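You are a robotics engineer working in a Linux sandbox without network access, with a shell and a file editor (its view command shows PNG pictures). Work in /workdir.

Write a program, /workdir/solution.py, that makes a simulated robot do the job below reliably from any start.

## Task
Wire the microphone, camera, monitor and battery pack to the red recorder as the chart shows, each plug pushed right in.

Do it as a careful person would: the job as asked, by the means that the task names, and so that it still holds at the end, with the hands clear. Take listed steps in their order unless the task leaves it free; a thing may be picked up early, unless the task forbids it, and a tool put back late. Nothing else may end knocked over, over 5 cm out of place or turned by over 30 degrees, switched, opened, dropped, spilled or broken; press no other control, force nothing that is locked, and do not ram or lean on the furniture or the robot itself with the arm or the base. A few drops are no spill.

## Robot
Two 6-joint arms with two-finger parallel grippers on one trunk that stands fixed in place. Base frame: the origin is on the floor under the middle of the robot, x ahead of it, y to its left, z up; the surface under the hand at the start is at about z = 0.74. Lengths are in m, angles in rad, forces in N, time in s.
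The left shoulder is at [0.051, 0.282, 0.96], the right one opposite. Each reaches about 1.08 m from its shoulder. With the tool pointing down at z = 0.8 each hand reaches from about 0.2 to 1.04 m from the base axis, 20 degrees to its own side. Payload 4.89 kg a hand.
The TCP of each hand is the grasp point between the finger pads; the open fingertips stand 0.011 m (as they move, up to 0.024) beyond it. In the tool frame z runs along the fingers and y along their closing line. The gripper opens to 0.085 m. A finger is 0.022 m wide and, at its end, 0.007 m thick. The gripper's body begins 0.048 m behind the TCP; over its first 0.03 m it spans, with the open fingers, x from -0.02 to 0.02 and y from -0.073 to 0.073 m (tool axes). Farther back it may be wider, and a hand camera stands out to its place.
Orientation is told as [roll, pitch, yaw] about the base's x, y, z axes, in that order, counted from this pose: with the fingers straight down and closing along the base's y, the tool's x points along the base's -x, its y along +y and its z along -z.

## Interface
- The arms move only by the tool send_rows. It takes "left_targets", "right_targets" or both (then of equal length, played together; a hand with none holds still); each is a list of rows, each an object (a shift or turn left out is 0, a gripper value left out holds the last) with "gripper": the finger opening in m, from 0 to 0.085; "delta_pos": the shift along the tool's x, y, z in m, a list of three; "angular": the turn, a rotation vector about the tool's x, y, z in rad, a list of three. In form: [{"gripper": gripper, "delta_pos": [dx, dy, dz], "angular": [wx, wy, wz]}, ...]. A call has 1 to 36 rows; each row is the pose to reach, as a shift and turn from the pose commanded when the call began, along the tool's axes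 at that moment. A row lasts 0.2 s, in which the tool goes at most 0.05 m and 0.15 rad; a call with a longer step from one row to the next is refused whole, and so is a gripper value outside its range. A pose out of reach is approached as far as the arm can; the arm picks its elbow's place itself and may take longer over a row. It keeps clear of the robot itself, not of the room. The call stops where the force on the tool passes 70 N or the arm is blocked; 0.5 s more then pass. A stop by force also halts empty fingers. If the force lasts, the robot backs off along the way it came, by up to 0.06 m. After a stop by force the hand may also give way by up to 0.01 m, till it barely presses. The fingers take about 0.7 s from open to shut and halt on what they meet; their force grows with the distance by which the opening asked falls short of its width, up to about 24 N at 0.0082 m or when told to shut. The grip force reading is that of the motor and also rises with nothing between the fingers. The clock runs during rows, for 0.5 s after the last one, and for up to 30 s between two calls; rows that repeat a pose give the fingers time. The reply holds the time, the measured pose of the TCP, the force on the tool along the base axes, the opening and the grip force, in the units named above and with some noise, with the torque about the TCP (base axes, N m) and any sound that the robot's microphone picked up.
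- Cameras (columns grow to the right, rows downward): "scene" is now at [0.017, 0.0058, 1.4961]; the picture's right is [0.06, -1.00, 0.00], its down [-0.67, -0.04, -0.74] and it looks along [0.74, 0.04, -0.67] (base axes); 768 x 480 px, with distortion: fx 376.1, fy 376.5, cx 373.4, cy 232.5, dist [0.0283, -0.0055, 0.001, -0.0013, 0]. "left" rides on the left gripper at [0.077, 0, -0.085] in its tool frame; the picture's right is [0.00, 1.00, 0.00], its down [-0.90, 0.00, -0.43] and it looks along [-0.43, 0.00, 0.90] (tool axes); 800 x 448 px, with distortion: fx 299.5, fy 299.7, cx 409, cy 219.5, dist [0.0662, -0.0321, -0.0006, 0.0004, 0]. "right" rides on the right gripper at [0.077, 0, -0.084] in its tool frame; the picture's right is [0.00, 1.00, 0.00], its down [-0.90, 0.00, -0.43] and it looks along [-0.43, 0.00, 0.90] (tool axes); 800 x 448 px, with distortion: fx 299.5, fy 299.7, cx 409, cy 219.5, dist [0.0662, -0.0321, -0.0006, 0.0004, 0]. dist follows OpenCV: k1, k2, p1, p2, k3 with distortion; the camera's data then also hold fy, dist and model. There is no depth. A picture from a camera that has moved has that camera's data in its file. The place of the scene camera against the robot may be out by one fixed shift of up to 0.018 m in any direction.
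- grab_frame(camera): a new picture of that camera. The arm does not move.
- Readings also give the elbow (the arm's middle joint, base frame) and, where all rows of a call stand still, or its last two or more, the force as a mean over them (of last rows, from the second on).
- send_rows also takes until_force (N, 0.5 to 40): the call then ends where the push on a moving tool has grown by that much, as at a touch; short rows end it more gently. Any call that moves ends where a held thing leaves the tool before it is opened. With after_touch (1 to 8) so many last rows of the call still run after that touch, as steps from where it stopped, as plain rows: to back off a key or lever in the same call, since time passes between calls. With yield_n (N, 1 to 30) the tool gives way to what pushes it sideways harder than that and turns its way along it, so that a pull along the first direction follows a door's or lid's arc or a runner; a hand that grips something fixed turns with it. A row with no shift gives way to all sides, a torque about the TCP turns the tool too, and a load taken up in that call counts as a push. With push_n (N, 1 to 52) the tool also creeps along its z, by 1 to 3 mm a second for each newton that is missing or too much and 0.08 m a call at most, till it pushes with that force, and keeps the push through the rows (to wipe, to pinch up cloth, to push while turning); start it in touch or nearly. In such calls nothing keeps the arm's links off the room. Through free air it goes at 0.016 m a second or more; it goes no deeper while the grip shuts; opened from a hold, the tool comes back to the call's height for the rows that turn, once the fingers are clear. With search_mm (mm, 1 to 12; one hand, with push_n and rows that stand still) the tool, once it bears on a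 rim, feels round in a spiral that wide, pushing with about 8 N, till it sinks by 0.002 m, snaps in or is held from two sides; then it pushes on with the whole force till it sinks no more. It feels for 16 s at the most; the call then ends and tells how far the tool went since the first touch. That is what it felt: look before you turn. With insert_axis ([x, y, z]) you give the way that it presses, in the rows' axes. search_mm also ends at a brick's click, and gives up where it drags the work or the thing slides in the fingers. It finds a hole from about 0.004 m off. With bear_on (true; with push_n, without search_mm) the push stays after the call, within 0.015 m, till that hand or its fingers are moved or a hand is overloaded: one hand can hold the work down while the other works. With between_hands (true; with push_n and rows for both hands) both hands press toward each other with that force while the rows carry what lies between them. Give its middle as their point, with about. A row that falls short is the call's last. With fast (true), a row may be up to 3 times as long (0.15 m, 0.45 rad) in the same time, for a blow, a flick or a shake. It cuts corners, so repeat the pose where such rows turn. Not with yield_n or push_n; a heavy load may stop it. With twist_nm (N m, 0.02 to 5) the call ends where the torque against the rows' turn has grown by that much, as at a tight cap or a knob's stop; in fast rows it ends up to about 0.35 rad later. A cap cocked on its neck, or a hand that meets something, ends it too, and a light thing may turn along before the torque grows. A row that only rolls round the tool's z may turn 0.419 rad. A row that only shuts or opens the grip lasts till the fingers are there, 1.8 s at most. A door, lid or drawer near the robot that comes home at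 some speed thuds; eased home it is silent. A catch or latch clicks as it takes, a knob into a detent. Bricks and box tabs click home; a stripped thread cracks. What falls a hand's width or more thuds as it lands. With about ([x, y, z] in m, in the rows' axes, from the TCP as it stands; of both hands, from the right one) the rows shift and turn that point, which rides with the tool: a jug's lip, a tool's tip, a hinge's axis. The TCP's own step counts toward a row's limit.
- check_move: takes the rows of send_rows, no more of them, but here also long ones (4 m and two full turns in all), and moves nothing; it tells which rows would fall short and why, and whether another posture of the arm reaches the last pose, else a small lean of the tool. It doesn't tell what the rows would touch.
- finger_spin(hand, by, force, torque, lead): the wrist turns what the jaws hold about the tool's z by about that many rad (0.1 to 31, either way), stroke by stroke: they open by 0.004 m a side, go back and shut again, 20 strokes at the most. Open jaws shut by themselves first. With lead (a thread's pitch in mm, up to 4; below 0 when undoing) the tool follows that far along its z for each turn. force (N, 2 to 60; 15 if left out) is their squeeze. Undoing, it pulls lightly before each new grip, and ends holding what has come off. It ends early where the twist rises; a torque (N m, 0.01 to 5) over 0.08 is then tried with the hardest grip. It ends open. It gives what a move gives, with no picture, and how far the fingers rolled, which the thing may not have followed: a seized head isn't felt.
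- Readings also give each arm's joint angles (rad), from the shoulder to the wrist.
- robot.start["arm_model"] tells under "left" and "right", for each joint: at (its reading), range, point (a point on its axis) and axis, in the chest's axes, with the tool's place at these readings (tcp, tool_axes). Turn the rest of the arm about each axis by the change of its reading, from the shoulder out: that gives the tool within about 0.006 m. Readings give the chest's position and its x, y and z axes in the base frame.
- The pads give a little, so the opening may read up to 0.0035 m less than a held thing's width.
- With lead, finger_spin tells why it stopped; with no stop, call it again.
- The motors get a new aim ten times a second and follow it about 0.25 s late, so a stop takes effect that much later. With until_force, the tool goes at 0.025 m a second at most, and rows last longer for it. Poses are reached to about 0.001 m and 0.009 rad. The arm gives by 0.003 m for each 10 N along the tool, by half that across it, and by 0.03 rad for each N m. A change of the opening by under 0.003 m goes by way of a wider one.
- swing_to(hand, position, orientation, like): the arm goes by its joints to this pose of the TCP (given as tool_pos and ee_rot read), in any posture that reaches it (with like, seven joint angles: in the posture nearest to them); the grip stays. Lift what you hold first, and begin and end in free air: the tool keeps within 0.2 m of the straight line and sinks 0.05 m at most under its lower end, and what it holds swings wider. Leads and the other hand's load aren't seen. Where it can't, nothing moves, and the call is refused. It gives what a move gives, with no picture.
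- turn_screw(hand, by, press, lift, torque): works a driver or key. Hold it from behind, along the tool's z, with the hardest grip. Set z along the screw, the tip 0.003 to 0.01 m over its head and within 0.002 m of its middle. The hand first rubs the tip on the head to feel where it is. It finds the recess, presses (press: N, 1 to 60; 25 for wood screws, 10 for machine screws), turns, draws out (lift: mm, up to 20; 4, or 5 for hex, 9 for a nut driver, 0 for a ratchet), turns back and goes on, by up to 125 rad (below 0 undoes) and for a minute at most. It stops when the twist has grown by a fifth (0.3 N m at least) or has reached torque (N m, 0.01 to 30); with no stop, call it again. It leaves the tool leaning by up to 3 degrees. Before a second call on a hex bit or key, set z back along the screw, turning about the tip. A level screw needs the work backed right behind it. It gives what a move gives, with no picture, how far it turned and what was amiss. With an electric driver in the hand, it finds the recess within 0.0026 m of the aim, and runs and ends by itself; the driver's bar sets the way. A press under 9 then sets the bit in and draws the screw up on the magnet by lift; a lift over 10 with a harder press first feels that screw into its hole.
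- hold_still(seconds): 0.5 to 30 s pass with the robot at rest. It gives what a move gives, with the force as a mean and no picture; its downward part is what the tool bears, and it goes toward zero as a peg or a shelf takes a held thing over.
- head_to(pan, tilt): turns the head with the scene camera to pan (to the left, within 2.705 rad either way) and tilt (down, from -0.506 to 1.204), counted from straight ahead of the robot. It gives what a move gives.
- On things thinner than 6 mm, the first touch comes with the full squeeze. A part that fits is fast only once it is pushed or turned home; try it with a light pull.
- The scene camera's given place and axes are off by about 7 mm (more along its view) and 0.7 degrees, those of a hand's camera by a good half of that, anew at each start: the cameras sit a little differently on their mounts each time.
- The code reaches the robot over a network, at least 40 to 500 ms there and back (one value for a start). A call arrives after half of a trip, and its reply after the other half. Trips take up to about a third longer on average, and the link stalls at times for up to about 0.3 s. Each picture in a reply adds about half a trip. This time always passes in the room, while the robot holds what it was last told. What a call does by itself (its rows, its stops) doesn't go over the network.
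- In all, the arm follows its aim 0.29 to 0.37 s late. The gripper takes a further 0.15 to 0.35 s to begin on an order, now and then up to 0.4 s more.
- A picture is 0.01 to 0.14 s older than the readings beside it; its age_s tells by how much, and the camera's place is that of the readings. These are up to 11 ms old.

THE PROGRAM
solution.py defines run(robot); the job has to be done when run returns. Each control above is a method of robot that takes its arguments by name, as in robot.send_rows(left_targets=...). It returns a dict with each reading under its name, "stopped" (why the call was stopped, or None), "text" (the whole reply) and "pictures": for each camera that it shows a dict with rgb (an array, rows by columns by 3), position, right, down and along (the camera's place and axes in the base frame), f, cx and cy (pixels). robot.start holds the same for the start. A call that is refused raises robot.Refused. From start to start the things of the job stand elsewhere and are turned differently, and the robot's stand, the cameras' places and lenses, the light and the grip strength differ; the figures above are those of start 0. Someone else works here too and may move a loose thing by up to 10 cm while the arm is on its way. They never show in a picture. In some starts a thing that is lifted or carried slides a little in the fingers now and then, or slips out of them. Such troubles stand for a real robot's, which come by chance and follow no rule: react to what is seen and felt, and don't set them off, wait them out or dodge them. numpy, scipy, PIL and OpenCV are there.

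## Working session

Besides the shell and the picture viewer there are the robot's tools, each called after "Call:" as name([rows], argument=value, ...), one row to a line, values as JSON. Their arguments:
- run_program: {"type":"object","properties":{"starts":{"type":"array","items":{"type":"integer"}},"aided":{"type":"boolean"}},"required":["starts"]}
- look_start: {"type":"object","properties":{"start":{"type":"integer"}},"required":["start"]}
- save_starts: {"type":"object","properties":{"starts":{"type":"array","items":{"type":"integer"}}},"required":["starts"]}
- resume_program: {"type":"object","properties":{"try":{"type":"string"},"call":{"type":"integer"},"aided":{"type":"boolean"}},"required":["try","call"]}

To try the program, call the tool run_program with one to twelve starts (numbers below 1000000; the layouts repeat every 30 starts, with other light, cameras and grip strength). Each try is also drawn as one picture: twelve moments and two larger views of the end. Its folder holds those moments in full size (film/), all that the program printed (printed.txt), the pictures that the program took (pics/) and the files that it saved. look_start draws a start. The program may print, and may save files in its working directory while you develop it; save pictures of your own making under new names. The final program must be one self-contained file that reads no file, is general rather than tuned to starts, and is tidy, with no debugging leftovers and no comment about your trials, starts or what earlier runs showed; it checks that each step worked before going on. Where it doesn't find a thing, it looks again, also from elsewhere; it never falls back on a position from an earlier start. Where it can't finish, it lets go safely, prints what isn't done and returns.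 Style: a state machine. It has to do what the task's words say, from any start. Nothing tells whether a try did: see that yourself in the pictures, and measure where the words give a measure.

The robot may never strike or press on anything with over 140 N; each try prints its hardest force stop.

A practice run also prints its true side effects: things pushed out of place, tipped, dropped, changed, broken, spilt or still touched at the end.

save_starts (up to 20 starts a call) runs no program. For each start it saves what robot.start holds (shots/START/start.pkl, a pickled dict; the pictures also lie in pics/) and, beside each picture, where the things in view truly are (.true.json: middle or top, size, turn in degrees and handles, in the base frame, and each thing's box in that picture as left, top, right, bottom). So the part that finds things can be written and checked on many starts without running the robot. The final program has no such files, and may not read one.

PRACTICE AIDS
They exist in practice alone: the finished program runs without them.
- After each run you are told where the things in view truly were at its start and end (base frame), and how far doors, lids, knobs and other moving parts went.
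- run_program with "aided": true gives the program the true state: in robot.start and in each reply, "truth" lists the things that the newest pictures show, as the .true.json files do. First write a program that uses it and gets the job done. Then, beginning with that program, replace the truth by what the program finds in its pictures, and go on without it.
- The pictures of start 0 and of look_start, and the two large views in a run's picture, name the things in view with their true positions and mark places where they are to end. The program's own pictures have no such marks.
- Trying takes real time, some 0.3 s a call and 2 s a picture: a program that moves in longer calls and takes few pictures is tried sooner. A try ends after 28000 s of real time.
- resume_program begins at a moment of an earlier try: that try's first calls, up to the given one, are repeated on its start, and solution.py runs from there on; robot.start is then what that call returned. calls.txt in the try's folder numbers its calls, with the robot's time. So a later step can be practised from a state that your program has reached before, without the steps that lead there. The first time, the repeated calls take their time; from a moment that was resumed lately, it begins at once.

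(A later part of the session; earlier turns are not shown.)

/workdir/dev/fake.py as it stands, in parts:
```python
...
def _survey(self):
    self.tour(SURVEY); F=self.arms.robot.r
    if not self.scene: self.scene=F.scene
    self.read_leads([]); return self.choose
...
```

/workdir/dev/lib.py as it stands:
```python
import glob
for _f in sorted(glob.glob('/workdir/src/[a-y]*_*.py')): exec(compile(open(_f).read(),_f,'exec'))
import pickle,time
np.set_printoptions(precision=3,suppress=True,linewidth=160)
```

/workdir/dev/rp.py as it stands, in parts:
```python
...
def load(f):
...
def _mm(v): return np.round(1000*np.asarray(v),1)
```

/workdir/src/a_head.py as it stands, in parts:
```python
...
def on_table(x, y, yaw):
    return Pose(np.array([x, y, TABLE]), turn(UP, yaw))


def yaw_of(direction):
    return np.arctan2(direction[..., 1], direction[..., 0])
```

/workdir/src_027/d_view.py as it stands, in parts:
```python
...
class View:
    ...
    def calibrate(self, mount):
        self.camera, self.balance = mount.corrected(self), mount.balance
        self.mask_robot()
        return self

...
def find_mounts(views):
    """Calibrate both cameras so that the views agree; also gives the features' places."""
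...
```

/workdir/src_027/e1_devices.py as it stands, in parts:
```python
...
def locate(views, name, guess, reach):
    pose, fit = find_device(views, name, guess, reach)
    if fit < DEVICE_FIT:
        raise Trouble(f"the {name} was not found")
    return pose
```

```bash
cd /workdir && cat > dev/pf.py <<'EOF'
# force profiles of hauls
import sys,glob,re,numpy as np
for r in sys.argv[1:]:
  for f in sorted(glob.glob(f'runs/{int(r):03d}_start*/log.txt'),key=lambda f:int(re.search(r'start(\d+)',f).group(1))%30):
    s=int(re.search(r'start(\d+)',f).group(1)); out=[]
    for blk in open(f).read().split('== ')[1:]:
        n=blk.split()[0]
        if n in('draw_out','lead_round','draw_nearer'):
            F=[np.linalg.norm(np.array(m.split(),float)) for m in re.findall(r' F\[([^\]]*)\]',blk)]; w=re.findall(r' w0\.0(\d+)',blk); t=re.search('TROUBLE (.{0,60})',blk)
            out.append(f'   {n[:6]} w{w[len(w)//2] if w else ""} '+' '.join(f'{x:.0f}' for x in F)+(' !'+t.group(1) if t else ''))
        elif n=='survey':
            m=re.search(r'snags (.*)',blk); t=re.search('TROUBLE (.{0,60})',blk); out.append('   S '+(re.sub(r"[ '\(\)\[\]]+|array",' ',m.group(1)) if m else '-')+(' !'+t.group(1) if t else ''))
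        elif n in('take_caught','hold_chart','clasp_device','lift_off'):
            m=re.search(r'plan (.{0,5}).*(cost.*roll \S+)',blk); t=re.search('TROUBLE (.{0,60})',blk); out.append(f'   {n[:6]} '+(m.group(1)+' '+m.group(2) if m else '')+(' !'+t.group(1) if t else ''))
    if len(out)>1: print(r,s,f'({s%30})'); print(re.sub(r'\n   (S|take_c|hold_c|clasp_|lift_o)',r' | \1','\n'.join(out)))
EOF
python3 dev/pf.py 26 27 28 | cut -c1-260
```

```text
26 92 (2)
   S  red , chart , right , np.False_  | take_c right cost 1.0/3.7 pitch 90 roll 6 | hold_c 
   draw_o w131 1 8 10 6 6 6 6 6 6 7 16 10 2 !the red plug is not in the fingers | S -
26 96 (6)
   S  blue , recorder , None, False , red , chart , left , np.True_  | clasp_  | lift_o  !a move was stopped: stopped in row 2 (right hand): the held  | S  red , chart , left , np.True_  | take_c left  cost 1.3/4.7 pitch 90 roll -6
   lead_r w129 0 1 1 1 2 2 7 12 26 49 !the red lead is stuck fast | S  red , chart , left , np.True_  | take_c left  cost 2.2/9.1 pitch 90 roll -6
   lead_r w131 1 0 1 1 1 1 2 1 2 1 4 2 4 5 4 2 1 1 2 2 1 1 | hold_c 
   draw_o w132 1 2 2 2 5 11 11 1 0 1 1 1 6 9 1 1 1 1 1 0 1 | S -
26 98 (8)
   S  blue , battery , None, False  | clasp_  | lift_o  !a move was stopped: stopped in row 2 (left hand): the held t | S -
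26 99 (9)
   S  red , chart , left , np.True_  | take_c left  cost 1.5/5.1 pitch 90 roll 0
   lead_r w134 1 1 2 1 0 2 1 3 6 7 7 10 5 10 10 1 1 3 7 22 2 3 | hold_c  !a move was stopped: the right hand fell short | S - !the chart was not seen | S - !the chart was not seen | S - !the chart was not seen | S - !the chart was not seen | S - !the chart was
26 101 (11)
   S  red , chart , left , np.True_  | take_c left  cost 13.1/17.0 pitch 100 roll -24
   lead_r w174 1 1 1 1 1 1 3 1 2 4 1 2 5 1 6 11 33 !the red lead is stuck fast | S  red , chart , left , np.True_  | take_c left  cost 16.1/24.7 pitch 80 roll -24
   lead_r w134 1 1 1 0 1 4 5 6 10 11 9 1 3 4 6 1 2 3 4 6 1 1 | hold_c 
   draw_o w129 3 18 3 1 1 2 1 3 8 9 15 22 1 !a move was stopped: stopped in row 3 (left hand): the held t | S - !the chart was not seen | S -
26 102 (12)
   S  red , chart , left , np.False_  | take_c left  cost 3.9/7.7 pitch 80 roll -12 | hold_c 
   draw_o w130 1 1 1 1 0 1 1 4 9 1 1 2 1 1 0 1 2 1 1 2 1 !the red lead is still caught | S -
26 103 (13)
   S  red , chart , right , np.False_  | take_c right cost 9.6/12.0 pitch 110 roll 18 | hold_c 
   draw_o w134 2 2 3 5 3 5 1 1 0 1 1 1 1 0 1 1 1 2 0 0 | S -
26 106 (16)
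   S  red , chart , right , np.False_  | take_c right cost 0.9/4.6 pitch 90 roll 6 | hold_c 
   draw_o w130 1 2 4 10 5 6 7 7 5 6 9 12 1 1 1 1 1 1 1 1 | S -
26 107 (17)
   S  red , chart , left , np.True_  | take_c left  cost 5.8/9.4 pitch 100 roll -12
   lead_r w181 0 1 1 1 1 0 2 1 0 20 16 30 !the red lead is stuck fast | S  red , chart , left , np.True_  | take_c left  cost 7.1/13.9 pitch 90 roll -18
   lead_r w129 0 0 2 2 1 1 2 6 8 6 8 3 4 4 1 2 1 1 2 1 1 | hold_c 
   draw_o w133 1 7 21 1 !a move was stopped: stopped in row 5 (left hand): the held t | S -
26 115 (25)
   S  red , chart , right , np.False_  | take_c right cost 4.7/7.8 pitch 80 roll 12 | hold_c 
   draw_o w132 1 1 1 1 1 1 3 8 1 1 1 1 1 1 1 1 1 1 1 1 2 1 1 | S  red , chart , right , np.False_  | take_c right cost 1.5/8.5 pitch 80 roll 0 !the fingers hold more than the red plug | S  red , chart , right , np.False_  | take_c right cost 3.1/12.8 pitch 80 
26 116 (26)
   S  red , chart , left , np.True_  | take_c left  cost 11.1/14.1 pitch 110 roll -18
   lead_r w132 1 1 1 1 1 3 1 4 8 3 1 2 4 5 5 5 1 1 2 3 3 0 1 | hold_c 
   draw_o w127 0 1 1 2 2 3 1 1 1 1 1 1 1 0 1 1 1 1 1 1 | S -
26 119 (29)
   S  blue , recorder , None, False , red , chart , right , np.False_  | clasp_  | lift_o  | S  red , chart , right , np.False_  | take_c right cost 7.7/13.3 pitch 60 roll 6 | hold_c 
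   draw_o w134 1 1 1 2 10 14 6 5 6 5 6 1 1 1 1 1 0 1 1 2 1 0 | S -
27 122 (2)
   S  red , chart ,   155. , 210. , 100.8, 48.5  | take_c right cost 1.0/2.5 pitch 90 roll 6 | hold_c 
   draw_o w129 1 3 4 3 7 16 5 4 5 4 4 5 6 5 5 7 14 12 1 1 1 1 1 1 1 0 1 1 | S -
27 131 (11)
   S  red , chart ,   210. , 210. , 49.1, 48.9  | take_c left  cost 11.4/13.4 pitch 110 roll -18
   lead_r w303 1 1 1 2 1 1 7 !the red plug is not in the fingers | S  red , chart ,   210. , 210. , 48.1, 49.2  | take_c left  cost 13.7/18.8 pitch 110 roll -24
   lead_r w132 1 1 1 1 1 2 2 1 2 2 1 1 3 1 3 9 15 23 23 25 25 10 3 4 5 1 0 2 1 1 1 1 | hold_c 
   draw_o w131 4 4 1 1 3 1 1 !a move was stopped: stopped in row 1 (left hand): the held t | S - !the left hand is not empty | S - !the left hand is not empty | S - !the left hand is not empty | S - !the left hand is not empty | S - !the left hand is not empty
27 134 (14)
   S  red , chart ,   -94. , 210. , 352.2, 49.8  | take_c right cost 3.1/4.2 pitch 80 roll 6 | hold_c 
   draw_o w126 1 1 2 4 5 6 7 9 1 1 1 1 2 1 1 0 1 | S -
27 137 (17)
   S  red , chart ,   210. , 210. , 57.3, 42.8  | take_c left  cost 9.6/11.2 pitch 90 roll -18
   lead_r w131 1 1 1 1 1 1 1 1 1 0 1 0 1 3 2 8 2 3 2 4 1 2 1 2 1 1 1 | hold_c 
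   draw_o w130 1 3 4 3 5 10 9 4 6 4 4 5 7 7 6 7 8 9 13 12 11 10 1 1 1 1 0 | S -
27 139 (19)
   S  red , chart ,   210. , 210. , 47.8, 49.8  | take_c left  cost 2.1/3.8 pitch 90 roll -6
   lead_r w128 1 0 1 1 1 1 2 1 2 2 5 10 2 3 5 4 1 1 2 1 1 1 0 | hold_c 
   draw_o w132 1 1 3 3 6 6 14 4 2 0 1 1 1 1 0 0 8 9 10 18 20 2 1 1 1 1 1 | S -
27 144 (24)
   S  red , chart ,   210. , 146. , 47.6, 113.3  | take_c left  cost 9.7/13.5 pitch 80 roll -18 | hold_c 
   draw_o w133 2 2 3 4 3 10 23 5 4 4 0 1 1 1 1 1 1 8 10 9 1 1 1 1 1 1 1 1 | S -
28 156 (6)
   S  blue , recorder , None , red , chart ,   210. , 209.1, 49.5, 44.  | clasp_  | lift_o  | S  red , chart ,   210. , 210. , 51.8, 42.4  | take_c left  cost 1.3/3.2 pitch 90 roll -6
   lead_r w133 1 1 1 1 1 1 1 1 1 1 2 3 3 3 3 3 2 4 6 1 1 3 2 1 1 1 | hold_c 
   draw_o w127 1 1 1 0 1 1 3 9 1 1 1 1 1 0 1 1 1 8 16 16 22 1 1 1 1 1 1 | S -
28 158 (8)
   S  blue , battery , None  | clasp_  | lift_o  | S -
28 163 (13)
   S  red , chart ,   -70. , 210. , 329.8, 47.4  | take_c right cost 9.7/11.5 pitch 110 roll 18 | hold_c 
   draw_o w134 2 1 2 3 3 1 !a move was stopped: stopped in row 6 (right hand): the held  | S  red , chart ,   -76. , 210. , 330.2, 47.4  | take_c right cost 2.7/6.3 pitch 110 roll 0 !the fingers hold more than the red plug | S  red , chart ,   -76. , 210. , 32
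28 171 (21)
   S  red , chart ,   210. , 210. , 47.2, 49.8  | take_c left  cost 0.9/2.5 pitch 90 roll -6
   lead_r w126 1 1 1 1 1 1 1 1 1 3 6 6 8 12 12 3 3 4 4 1 2 1 1 1 1 1 | hold_c 
   draw_o w129 1 3 4 4 10 19 8 !a move was stopped: stopped in row 3 (right hand): the force | S  red , chart ,   210. , 134.7, 37. , 43.8  | take_c left  cost 4.9/11.6 pitch 90 roll -6 | hold_c 
   draw_o w126 1 1 2 5 8 19 27 4 3 5 5 4 5 4 5 5 7 6 9 16 10 9 7 0 1 1 1 | S -
28 176 (26)
   S  red , chart ,   210. , 189. , 52.9, 63.  | take_c left  cost 10.8/13.0 pitch 110 roll -18
   lead_r w282 1 1 !the red plug is not where it was seen | S  red , chart ,   -23. , 191. , 284. , 60.7  | take_c right cost 13.4/15.2 pitch 100 roll 18 | hold_c 
   draw_o w131 4 4 2 2 1 3 5 4 3 5 4 0 1 0 1 1 1 1 1 0 | S  red , chart ,   -44. , 144. , 316.8, 78.6 
```

```bash
cd /workdir && for s in 156 157 171 176 150 158; do grep -h -B1 -A3 -E 'push_=20' runs/028_start$s/log.txt | grep -v SNAP | sed -E 's/stopped in row/STOP/; s/ \((left|right) hand\)//; s/ +/ /g' | cut -c1-170 | head -18; echo; done | head -120; python3 dev/ins.py 27 28 | tail -30
```

```text
199 t459 l n5 push_=16 searc=4 p[680.2 204.5 846.2] F[0.5 0.5 0.5] T0.14 w0.0217 STOP 5: it sank and bears again, or is held from two sides [[0.0006, 0.0018, -0.0087]]
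200 t474 l n5 push_=20 searc=4 p[681.5 206.4 840.1] F[0.5 0.5 0.8] T0.07 w0.0217 STOP 5: it sank and bears again, or is held from two sides [[0.0014, 0.0019, -0.0058]]
201 t475 l n3 p[682.7 206.5 867.6] F[-0.7 -0.2 -0.4] T0.03 w0.0210 
202 t477 l n6 p[678. 202.1 863.4] F[-0.1 0.1 -0.3] T0.02 w0.0210 
203 t479 l n2 p[679.6 201.7 862.8] F[ 0.6 -0.4 -0.2] T0.03 w0.0210 
204 t489 l n5 push_=16 searc=6 p[680.6 202.2 847.1] F[2.2 0.7 1.5] T0.07 w0.0210 STOP 5: it sank and bears again, or is held from two sides [[0.0007, 0.0002, -0.0081]]
 insert took 102s cpu 0s file 16
== let_go (call 205)
206 t498 l n1 p[681.3 203.6 842.8] F[-0.4 0.4 -0.3] T0.05 w0.0307 
--
399 t1075 l n5 push_=16 searc=4 p[627.2 -30.7 819.4] F[1.7 0.4 2.8] T0.06 w0.0131 STOP 5: it sank and bears again, or is held from two sides [[-0.0016, -0.0012, -0.0067]]
400 t1092 l n5 push_=20 searc=4 p[626. -28.4 819. ] F[0.1 2.6 8.1] T0.13 w0.0127 [[-0.0013, 0.0022, -0.0003]]
401 t1094 l n2 p[625.7 -28.6 835.5] F[-0.5 -0.4 -0.2] T0.04 w0.0127 
402 t1095 l n2 p[629.9 -30.1 835.7] F[-0.6 0.3 -0.8] T0.03 w0.0127 
403 t1096 l n2 p[629.8 -30.2 834.7] F[ 0.6 0.1 -0.7] T0.02 w0.0127 
404 t1105 l n5 push_=16 searc=6 p[625.6 -28.5 818.8] F[0.8 0. 1.4] T0.09 w0.0127 STOP 5: it sank and bears again, or is held from two sides [[-0.0041, 0.0016, -0.0075]]
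405 t1122 l n5 push_=20 searc=6 p[624.8 -29.3 817.9] F[-2.2 -1. 7.5] T0.08 w0.0127 [[-0.0004, -0.0008, -0.0007]]
406 t1124 l n2 p[625.4 -28.4 836.3] F[-0.7 -0.8 -1. ] T0.04 w0.0127 

205 t533 r n5 push_=16 searc=4 p[ 943.4 -478.2 808.4] F[ 0.6 -0.7 1.2] T0.06 w0.0212 STOP 5: it sank and bears again, or is held from two sides [[-0.001, 0.0034, -0.0053]
206 t550 r n5 push_=20 searc=4 p[ 946. -475.3 805. ] F[-9.9 -5.9 7.8] T0.59 w0.0207 [[0.0024, 0.0029, -0.0035]]
207 t552 r n2 p[ 948.6 -473.2 815. ] F[ 1.4 -1.7 -5.4] T0.15 w0.0207 
208 t553 r n2 p[ 944.8 -479.5 817.7] F[ 2.9 1.8 -6.7] T0.31 w0.0207 
209 t554 r n2 p[ 944.8 -481.1 817.1] F[ 0.7 2.6 -4.2] T0.29 w0.0207 
--
338 t943 r n5 push_=16 searc=4 p[771.7 220.9 796.6] F[ 0.1 -0.3 1.1] T0.05 w0.0134 STOP 5: it sank and bears again, or is held from two sides [[-0.0036, -0.0014, -0.01]]
339 t955 r n5 push_=20 searc=4 p[769.7 220.5 794.9] F[ 0.2 -1. 1.5] T0.07 w0.0134 STOP 5: it sank and bears again, or is held from two sides [[-0.0019, -0.0005, -0.0018]]
340 t957 r n3 p[770.2 220.2 820.5] F[ 1. 0.5 -13. ] T0.67 w0.0134 
341 t959 r n3 p[773. 222.7 822.7] F[-7.7 -4.6 -2.3] T0.54 w0.0134 
342 t960 r n2 p[773.8 223.7 818.5] F[-11.9 -4.5 0.6] T0.51 w0.0134 
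--
344 t978 r n5 push_=16 searc=6 p[771.9 224.7 883.1] F[ 0.8 -2.7 -1.3] T0.14 w0.0132 [[-0.0048, 0.0032, 0.068]]
345 t1003 r n5 push_=20 searc=6 p[770. 219.4 803.3] F[-2.8 0. 0.5] T0.06 w0.0132 [[-0.0018, -0.0056, -0.004]]
346 t1005 r n2 p[770.5 219.4 820.8] F[-1.2 -0.4 -0.7] T0.02 w0.0132 
TROUBLE the red plug in microphone OUT did not go in
 insert took 182s cpu 0s file 50
--

346 t924 r n5 push_=16 searc=4 p[692.5 -62.4 821.3] F[ 0.5 -1.8 1. ] T0.13 w0.0212 STOP 5: it sank and bears again, or is held from two sides [[0.0009, 0.0048, -0.0055]]
347 t941 r n5 push_=20 searc=4 p[690.5 -62.3 820.3] F[3.9 3.3 7. ] T0.28 w0.0212 [[-0.0023, 0.0001, -0.0011]]
348 t943 r n2 p[688.2 -63.3 829.3] F[ 2.2 3.7 -9.3] T0.35 w0.0212 
349 t944 r n2 p[693.7 -68.1 837.4] F[ 0.2 -1. -0.2] T0.03 w0.0212 
350 t946 r n2 p[692.1 -67.1 833.9] F[ 0. -0.6 0.1] T0.01 w0.0212 
--
352 t965 r n5 push_=16 searc=6 p[690.5 -66.7 821.2] F[-2. 10.4 7.6] T0.26 w0.0212 [[-0.0024, 0.0012, -0.0055]]
353 t983 r n5 push_=20 searc=6 p[683.6 -66.7 818.7] F[ 3.2 -1.8 8.1] T0.16 w0.0207 [[-0.0068, 0.0001, -0.0027]]
354 t984 r n2 p[683.6 -66.7 831.4] F[ 1.4 4.4 -8.5] T0.36 w0.0207 
TROUBLE the yellow plug in recorder SCREEN did not go in
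 insert took 182s cpu 0s file 37
--
589 t1656 r n5 push_=16 searc=4 p[712.6 -44.4 829.8] F[ 0.9 -2.3 9.2] T0.15 w0.0126 [[0.0001, -0.0001, -0.0001]]
590 t1674 r n5 push_=20 searc=4 p[712.2 -44.9 829.7] F[-1.1 -1.5 9.8] T0.14 w0.0126 [[-0.0004, -0.0005, -0.0001]]
591 t1675 r n1 p[713.3 -45. 837.1] F[-0.4 -0.1 0.1] T0.01 w0.0126 
592 t1676 r n2 p[711.8 -44.6 836.4] F[-1. 0.3 -0.6] T0.02 w0.0126 
593 t1678 r n2 p[712.6 -44.9 835.3] F[ 0.4 0.5 -0.2] T0.01 w0.0126 
594 t1696 r n5 push_=16 searc=6 p[719.2 -46.3 829.5] F[0.8 3.1 7. ] T0.14 w0.0126 [[0.0062, -0.0015, 0.0001]]

215 t592 l n5 push_=16 searc=4 p[797.9 199.1 851.6] F[-2.7 0. 5.8] T0.15 w0.0207 [[-0.0024, -0.0034, -0.0029]]
216 t609 l n5 push_=20 searc=4 p[799.6 202.1 839.2] F[ 0.2 -0.3 1.4] T0.05 w0.0207 STOP 5: it sank and bears again, or is held from two sides [[0.0016, 0.003, -0.0121]]
217 t611 l n3 p[799.6 202.1 864.9] F[-0.3 0. -0.9] T0.03 w0.0207 
218 t613 l n2 p[800.2 202. 859.8] F[-0.3 -0.3 0. ] T0.04 w0.0207 
219 t632 l n5 push_=16 searc=6 p[796.3 209.7 840. ] F[-3.8 -2.3 9.2] T0.19 w0.0207 [[-0.0033, 0.0074, 0.0001]]
220 t649 l n5 push_=20 searc=6 p[801. 215.6 840.1] F[-1.9 2.1 6.1] T0.12 w0.0207 [[0.0046, 0.0062, 0.0]]
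221 t651 l n2 p[801.3 214.7 860.9] F[-0.2 0.2 0. ] T0.01 w0.0207 
TROUBLE the blue plug in camera OUT did not go in
 insert took 150s cpu 0s file 23
--
366 t1089 r n5 push_=16 searc=4 p[ 943.1 -369.8 797.8] F[-0.2 0. 1.3] T0.10 w0.0216 STOP 5: it sank and bears again, or is held from two sides [[-0.0009, 0.0023, -0.0054]
 insert took 33s cpu 0s file 42
== let_go (call 367)
368 t1101 r n1 p[ 941.8 -367.8 789.2] F[-0.7 0.4 0.4] T0.16 w0.0312 
--
477 t1443 r n5 push_=16 searc=4 p[748.3 -39.7 813.2] F[7.5 7.4 6.4] T0.41 w0.0133 [[-0.0037, 0.0018, -0.0052]]
 insert took 48s cpu 0s file 56
== let_go (call 478)

239 t594 r n5 push_=16 searc=4 p[ 697.4 -119.1 820.3] F[2.3 1.6 7. ] T0.35 w0.0208 [[0.0031, -0.0049, -0.0053]]
240 t600 r n5 push_=20 searc=4 p[ 696.6 -127.3 811.1] F[1. 0.4 1.5] T0.05 w0.0208 STOP 5: it sank and bears again, or is held from two sides [[-0.0008, -0.0081, -0.0093]]
241 t602 r n3 p[ 696.4 -127.5 836.1] F[ 0.6 -0.5 0. ] T0.04 w0.0208 
242 t603 r n2 p[ 695. -113. 830.6] F[0.1 0. 0.4] T0.02 w0.0208 
243 t604 r n2 p[ 694.8 -114.3 832. ] F[ 0.2 0.2 -1.1] T0.04 w0.0208 
--
245 t624 r n5 push_=16 searc=6 p[ 691.4 -110.3 810.6] F[-2.8 -3.9 9. ] T0.12 w0.0208 [[-0.0034, 0.0032, 0.0]]
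246 t641 r n5 push_=20 searc=6 p[ 693.3 -103. 810.5] F[-1.8 1.8 8.3] T0.14 w0.0208 [[0.0018, 0.0073, -0.0001]]
247 t643 r n3 p[ 692.6 -103.1 833.4] F[ 0. -0.2 0.2] T0.02 w0.0208 
TROUBLE the yellow plug in recorder SCREEN did not go in
 insert took 184s cpu 0s file 36

119 t248 l n5 push_=16 searc=4 p[773.7 144. 848.3] F[0.9 0.9 1.1] T0.09 w0.0216 STOP 5: it sank and bears again, or is held from two sides [[0.0001, 0.005, -0.0084]]
 insert took 55s cpu 0s file 11
== let_go (call 120)
121 t256 l n1 p[773.1 144.3 847.4] F[ 0.1 -1.1 -0.2] T0.03 w0.0318 

('yellow', 'monitor', 55, 12, 0.021, 0.023, 0, False, '[-1.2  0.5  0.1]', '028:168', '283')
('white', 'battery', 45, 0, 0.013, 0.0127, 0, False, '[-8.  -0.2 -5.1]', '028:168', '314')
('white', 'battery', 65, 12, 0.013, 0.0131, 0, False, '[-0.3  0.4 -0.3]', '028:168', '412')
('white', 'battery', 45, 0, 0.013, 0.0132, 4, False, '[-2.1 -0.1  1.3]', '028:168', '475')
('white', 'battery', 65, -6, 0.013, 0.0132, 4, False, '[-2.5 -0.3  2.2]', '028:168', '619')
('white', 'battery', 65, -6, 0.013, 0.0127, 4, False, '[-0.1  0.5 -2.1]', '028:168', '667')
('yellow', 'recorder', 35, 6, 0.021, 0.0217, 4, False, '[-0.6 -0.3  2.3]', '028:171', '343')
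('white', 'recorder', 25, 0, 0.013, 0.0126, 4, False, '[ 0.9 -0.2  1.7]', '028:171', '586')
('blue', 'camera', 65, -12, 0.021, 0.0213, 0, False, '[-5.2 -1.3 19.2]', '028:176', '180')
('blue', 'camera', 65, -6, 0.021, 0.0215, 4, False, '[-1.   0.2  2.7]', '028:176', '211')
roll (False, 0) 11X21111111X21X311111111111XX1
roll (False, 6) 1111111111111111111111111111XX1X13111111XX1121
roll (False, 12) 111111111111
roll (True, 0) 11111111111111111111111111111111X111111X1111111
roll (True, 6) 1111111111X4111111111X1111114131111111XXX1X
roll (True, 12) 111111XX141X12X212
pitch (False, 25) X
pitch (False, 35) 111
pitch (False, 45) 11111111111113111111111111X111
pitch (False, 55) 111X111121X11111111XX13111112
pitch (False, 65) 11112111X11111111X111XX1
pitch (False, 75) 1
pitch (True, 25) 1111X11
pitch (True, 35) 11111111X1111131XX1
pitch (True, 45) 1111111111X11111111111X1111111X1111111111
pitch (True, 55) 11111411X11111111X41111111X2X2
pitch (True, 65) 111114121X
pitch (True, 75) 1
1 162 [-0.2 -0.   0.5] [1.  0.5 1.6]
0 34 [-0.7 -0.1  1.5] [1.2 0.6 2.1]
```

```bash
cd /workdir && cat > /tmp/ph.py <<'EOF'
exec(open('dev/lib.py').read()); exec(open('dev/rp.py').read())
for n in ('001','005','009','014'):
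    b,a,V=load(f'runs/028_start163/{n}_survey.pkl'); sc=a['scene']; print(n,_mm(sc.room.chart.p),np.degrees(yaw_of(sc.room.chart.R[:,0])).round(1),{k:_mm(v.p)[:2].round().tolist() for k,v in sc.room.devices.items()})
for f in ('runs/028_start163/012_survey.pkl','runs/028_start163/009_survey.pkl','runs/028_start163/001_survey.pkl'):
    d=pickle.load(open(f,'rb')); d['after']['mounts']=None; pickle.dump(d,open('/tmp/x.pkl','wb')); b,a,V=load('/tmp/x.pkl')
    m,F=find_mounts(V); V=[v.calibrate(m[v.hand]) for v in V]; rec=locate(V,'recorder',on_table(0.83,-0.03,-np.pi/2),(0.55,0.2)); o=F-rec.p
    print(len(F),_mm(rec.p),np.sum((o[:,2]>0.04)&(o[:,0]>0.15)&(np.abs(o[:,1])<0.26)),np.sum((o[:,2]>0.02)&(o[:,0]>0.12)&(np.abs(o[:,1])<0.3)))
EOF
python3 /tmp/ph.py; sed -n 36,181p src/d_view.py
```

```text
001 [1045.5  -14.   740. ] -90.2 {'recorder': [787.0, -47.0], 'camera': [760.0, 210.0], 'battery': [795.0, -271.0], 'microphone': [864.0, 362.0], 'monitor': [844.0, -469.0]}
005 [1045.9   -8.   740. ] -92.6 {'recorder': [787.0, -47.0], 'camera': [759.0, 210.0], 'battery': [795.0, -271.0], 'microphone': [863.0, 362.0], 'monitor': [844.0, -468.0]}
009 [1046.3   -8.   740. ] -93.0 {'recorder': [787.0, -47.0], 'camera': [759.0, 210.0], 'battery': [794.0, -271.0], 'microphone': [864.0, 362.0], 'monitor': [843.0, -468.0]}
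014 [1045.2   -8.   740. ] -93.0 {'recorder': [787.0, -46.0], 'camera': [760.0, 210.0], 'battery': [795.0, -270.0], 'microphone': [864.0, 362.0], 'monitor': [844.0, -468.0]}
827 [786.5 -46.9 740. ] 30 32
861 [786.6 -46.9 740. ] 32 36
718 [786.6 -46.8 740. ] 39 41


class View:
    """A hand camera's picture, undistorted, with the robot's own parts masked."""

    def __init__(self, hand, picture, tool, opening, arms):
        self.hand, self.tool, self.opening, self.arms = hand, tool, opening, arms
        self.K = np.array([[picture["f"], 0, picture["cx"] - 0.5],
                           [0, picture["fy"], picture["cy"] - 0.5], [0, 0, 1]])
        self.size = picture["rgb"].shape[1::-1]
        maps = cv2.initUndistortRectifyMap(self.K, np.array(picture["dist"], float), None, self.K,
                                           self.size, cv2.CV_32FC1)
        self.raw = cv2.remap(np.asarray(picture["rgb"], np.uint8), *maps, cv2.INTER_CUBIC)
        self.inside = ((np.minimum(*maps) > 2) & (maps[0] < self.size[0] - 3)
                       & (maps[1] < self.size[1] - 3))
        axes = np.column_stack([picture["right"], picture["down"], picture["along"]])
        self.nominal = self.camera = Pose(np.array(picture["position"], float), axes)
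        self.balance = np.ones(3)
        self.mask_robot()

    @property
    def rgb(self):
        return cv2.transform(np.float32(self.raw), np.diag(1 / self.balance))

    def calibrate(self, mount):
        self.camera, self.balance = mount.corrected(self), mount.balance
        self.mask_robot()
        return self

    def project(self, points):
        q = self.camera.local(points) @ self.K.T
        return q[..., :2] / np.maximum(q[..., 2:], 1e-3), q[..., 2]

    def rays(self, step):
        """Unit directions through the middles of blocks of step by step pixels."""
        u, v = np.meshgrid(*(np.arange(0, n, step) + (step - 1) / 2 for n in self.size))
        return unit(np.dstack([u, v, np.ones_like(u)]) @ (self.camera.R @ np.linalg.inv(self.K)).T)

    def mask_robot(self):
        offsets, radii = self.arms[:, :3] - self.camera.p, self.arms[:, 3] + 0.006
        reach = np.sqrt(np.maximum(np.sum(offsets ** 2, 1) - radii ** 2, 1e-4))
        hit = (self.rays(8) @ offsets.T > reach).any(-1).astype(np.uint8)
        hit = cv2.resize(hit, self.size, interpolation=cv2.INTER_NEAREST)
        share, constant, z = FINGER_OUTLINE.T
        for side, x in itertools.product((-1, 1), (-0.011, 0, 0.011)):
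            outline = np.column_stack([x + 0 * z, side * (share * self.opening / 2 + constant), z])
            cv2.fillPoly(hit, [np.int32(self.project(self.tool.points(outline))[0].round())], 1)
        self.clear = self.inside & (hit == 0)

    def table_colour(self):
        rays = self.rays(4)
        spots = self.camera.p + rays * (TABLE - self.camera.p[2]) / np.minimum(rays[..., 2:], -1e-3)
        near = np.linalg.norm(spots - [0.85, -0.03, TABLE], axis=-1) < 0.3
        colours = self.raw[::4, ::4][near & self.clear[::4, ::4]].astype(float)
        colours = colours[(colours.min(1) > 0.6 * colours.max(1)) & (colours.max(1) < 250)]
        return colours[colours.sum(1) > np.median(colours.sum(1))]

    def homography(self, plane, pitch):
        """The matrix that takes a grid in a plane's x and y to pixels, times their depth."""
        return self.K @ self.camera.R.T @ np.column_stack([pitch * plane.R[:, :2],
                                                           plane.p - self.camera.p])

    def on_plane(self, image, plane, pitch, shape):
        """The image laid on a grid in a plane, and how well each cell is seen."""
        homography = self.homography(plane, pitch)
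        laid, depth = lay(image, homography, shape, cv2.INTER_LINEAR)
        seen, _ = lay(np.float32(self.clear), homography, shape, cv2.INTER_LINEAR)
        height = max(plane.local(self.camera.p)[2], 1e-6)
        blurring = np.maximum(depth, 1e-3) ** 3 / height / (self.K[0, 0] * 0.001) ** 2
        return laid, np.float32((seen > 0.99) * (depth > 0.02) / (0.5 + blurring) ** 2)


# ------------------------------------------------------------------ calibration

@dataclass
class Mount:
    """How a hand's camera really sits, and its colour cast."""
    shift: np.ndarray
    twist: np.ndarray
    offset: np.ndarray
    balance: np.ndarray = field(default_factory=lambda: np.ones(3))

    def corrected(self, view):
        return Pose(view.nominal.p + view.tool.R @ self.shift + self.offset,
                    view.nominal.R @ Rotation.from_rotvec(self.twist).as_matrix())


class Matches:
    """Features that were recognised in two views."""

    def __init__(self, views):
        self.views = views
        sift = cv2.SIFT_create(1500, contrastThreshold=0.02, enable_precise_upscale=True)
        rays, looks = [], []
        for view in views:
            grey = cv2.createCLAHE(2.0, (8, 4)).apply(cv2.cvtColor(view.raw, cv2.COLOR_RGB2GRAY))
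            points, look = sift.detectAndCompute(grey, view.clear.astype(np.uint8))
            rays.append(np.array([(*point.pt, 1) for point in points]) @ np.linalg.inv(view.K).T)
            looks.append(np.sqrt(look / look.sum(1, keepdims=True)))
        found = [(i, j, rays[i][best.queryIdx], rays[j][best.trainIdx])
                 for i, j in itertools.combinations(range(len(views)), 2)
                 for best, second in cv2.BFMatcher().knnMatch(looks[i], looks[j], k=2)
                 if best.distance < 0.75 * second.distance]
        self.i, self.j, self.a, self.b = (np.array(column) for column in zip(*found))

    def intersect(self, cameras):
        """Each feature's place, and by how many pixels its two rays miss each other."""
        first, second = cameras[self.i], cameras[self.j]
        a, b = (first.R @ self.a[..., None])[..., 0], (second.R @ self.b[..., None])[..., 0]
        base, normal = second.p - first.p, np.cross(a, b)
        slopes = np.hstack([(np.cross(b, base)[:, None] @ first.R)[:, 0, :2],
                            (np.cross(base, a)[:, None] @ second.R)[:, 0, :2]])
        miss = self.views[0].K[0, 0] * np.sum(normal * base, 1) / np.linalg.norm(slopes, axis=1)
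        depth = np.sum(np.cross(base, b) * normal, 1) / np.sum(normal ** 2, 1)
        places = first.p + depth[:, None] * a
        return np.where((depth > 0.15)[:, None], places, np.nan), miss


def find_mounts(views):
    """Calibrate both cameras so that the views agree; also gives the features' places."""
    matches = Matches(views)
    spread = np.repeat([0.005, 0.01, 0.005, 0.01, 0.002], 3)

    def mounts(x):
        return {"left": Mount(x[0:3], x[3:6], -x[12:] / 2),
                "right": Mount(x[6:9], x[9:12], x[12:] / 2)}

    def intersect(x):
        return matches.intersect(stack([mounts(x)[view.hand].corrected(view) for view in views]))

    x = np.zeros(15)
    for tolerance in (12, 3, 1.2):
        places, miss = intersect(x)
        good = (np.abs(miss) < tolerance) & (places[:, 2] > -0.2) & (places[:, 2] < TABLE + 0.23)
        if good.sum() < 80:
            raise Trouble("the survey pictures have too little in common")
        x = least_squares(lambda x: np.r_[intersect(x)[1][good], 0.3 * x / spread], x,
                          loss="soft_l1", f_scale=0.3, x_scale=spread).x
    result = mounts(x)
    for hand, mount in result.items():
        colours = np.concatenate([view.table_colour() for view in views if view.hand == hand])
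        mount.balance = np.median(colours / colours.mean(1, keepdims=True), 0)
    places, miss = intersect(x)
    return result, places[good & (np.abs(miss) < 0.7)]
```

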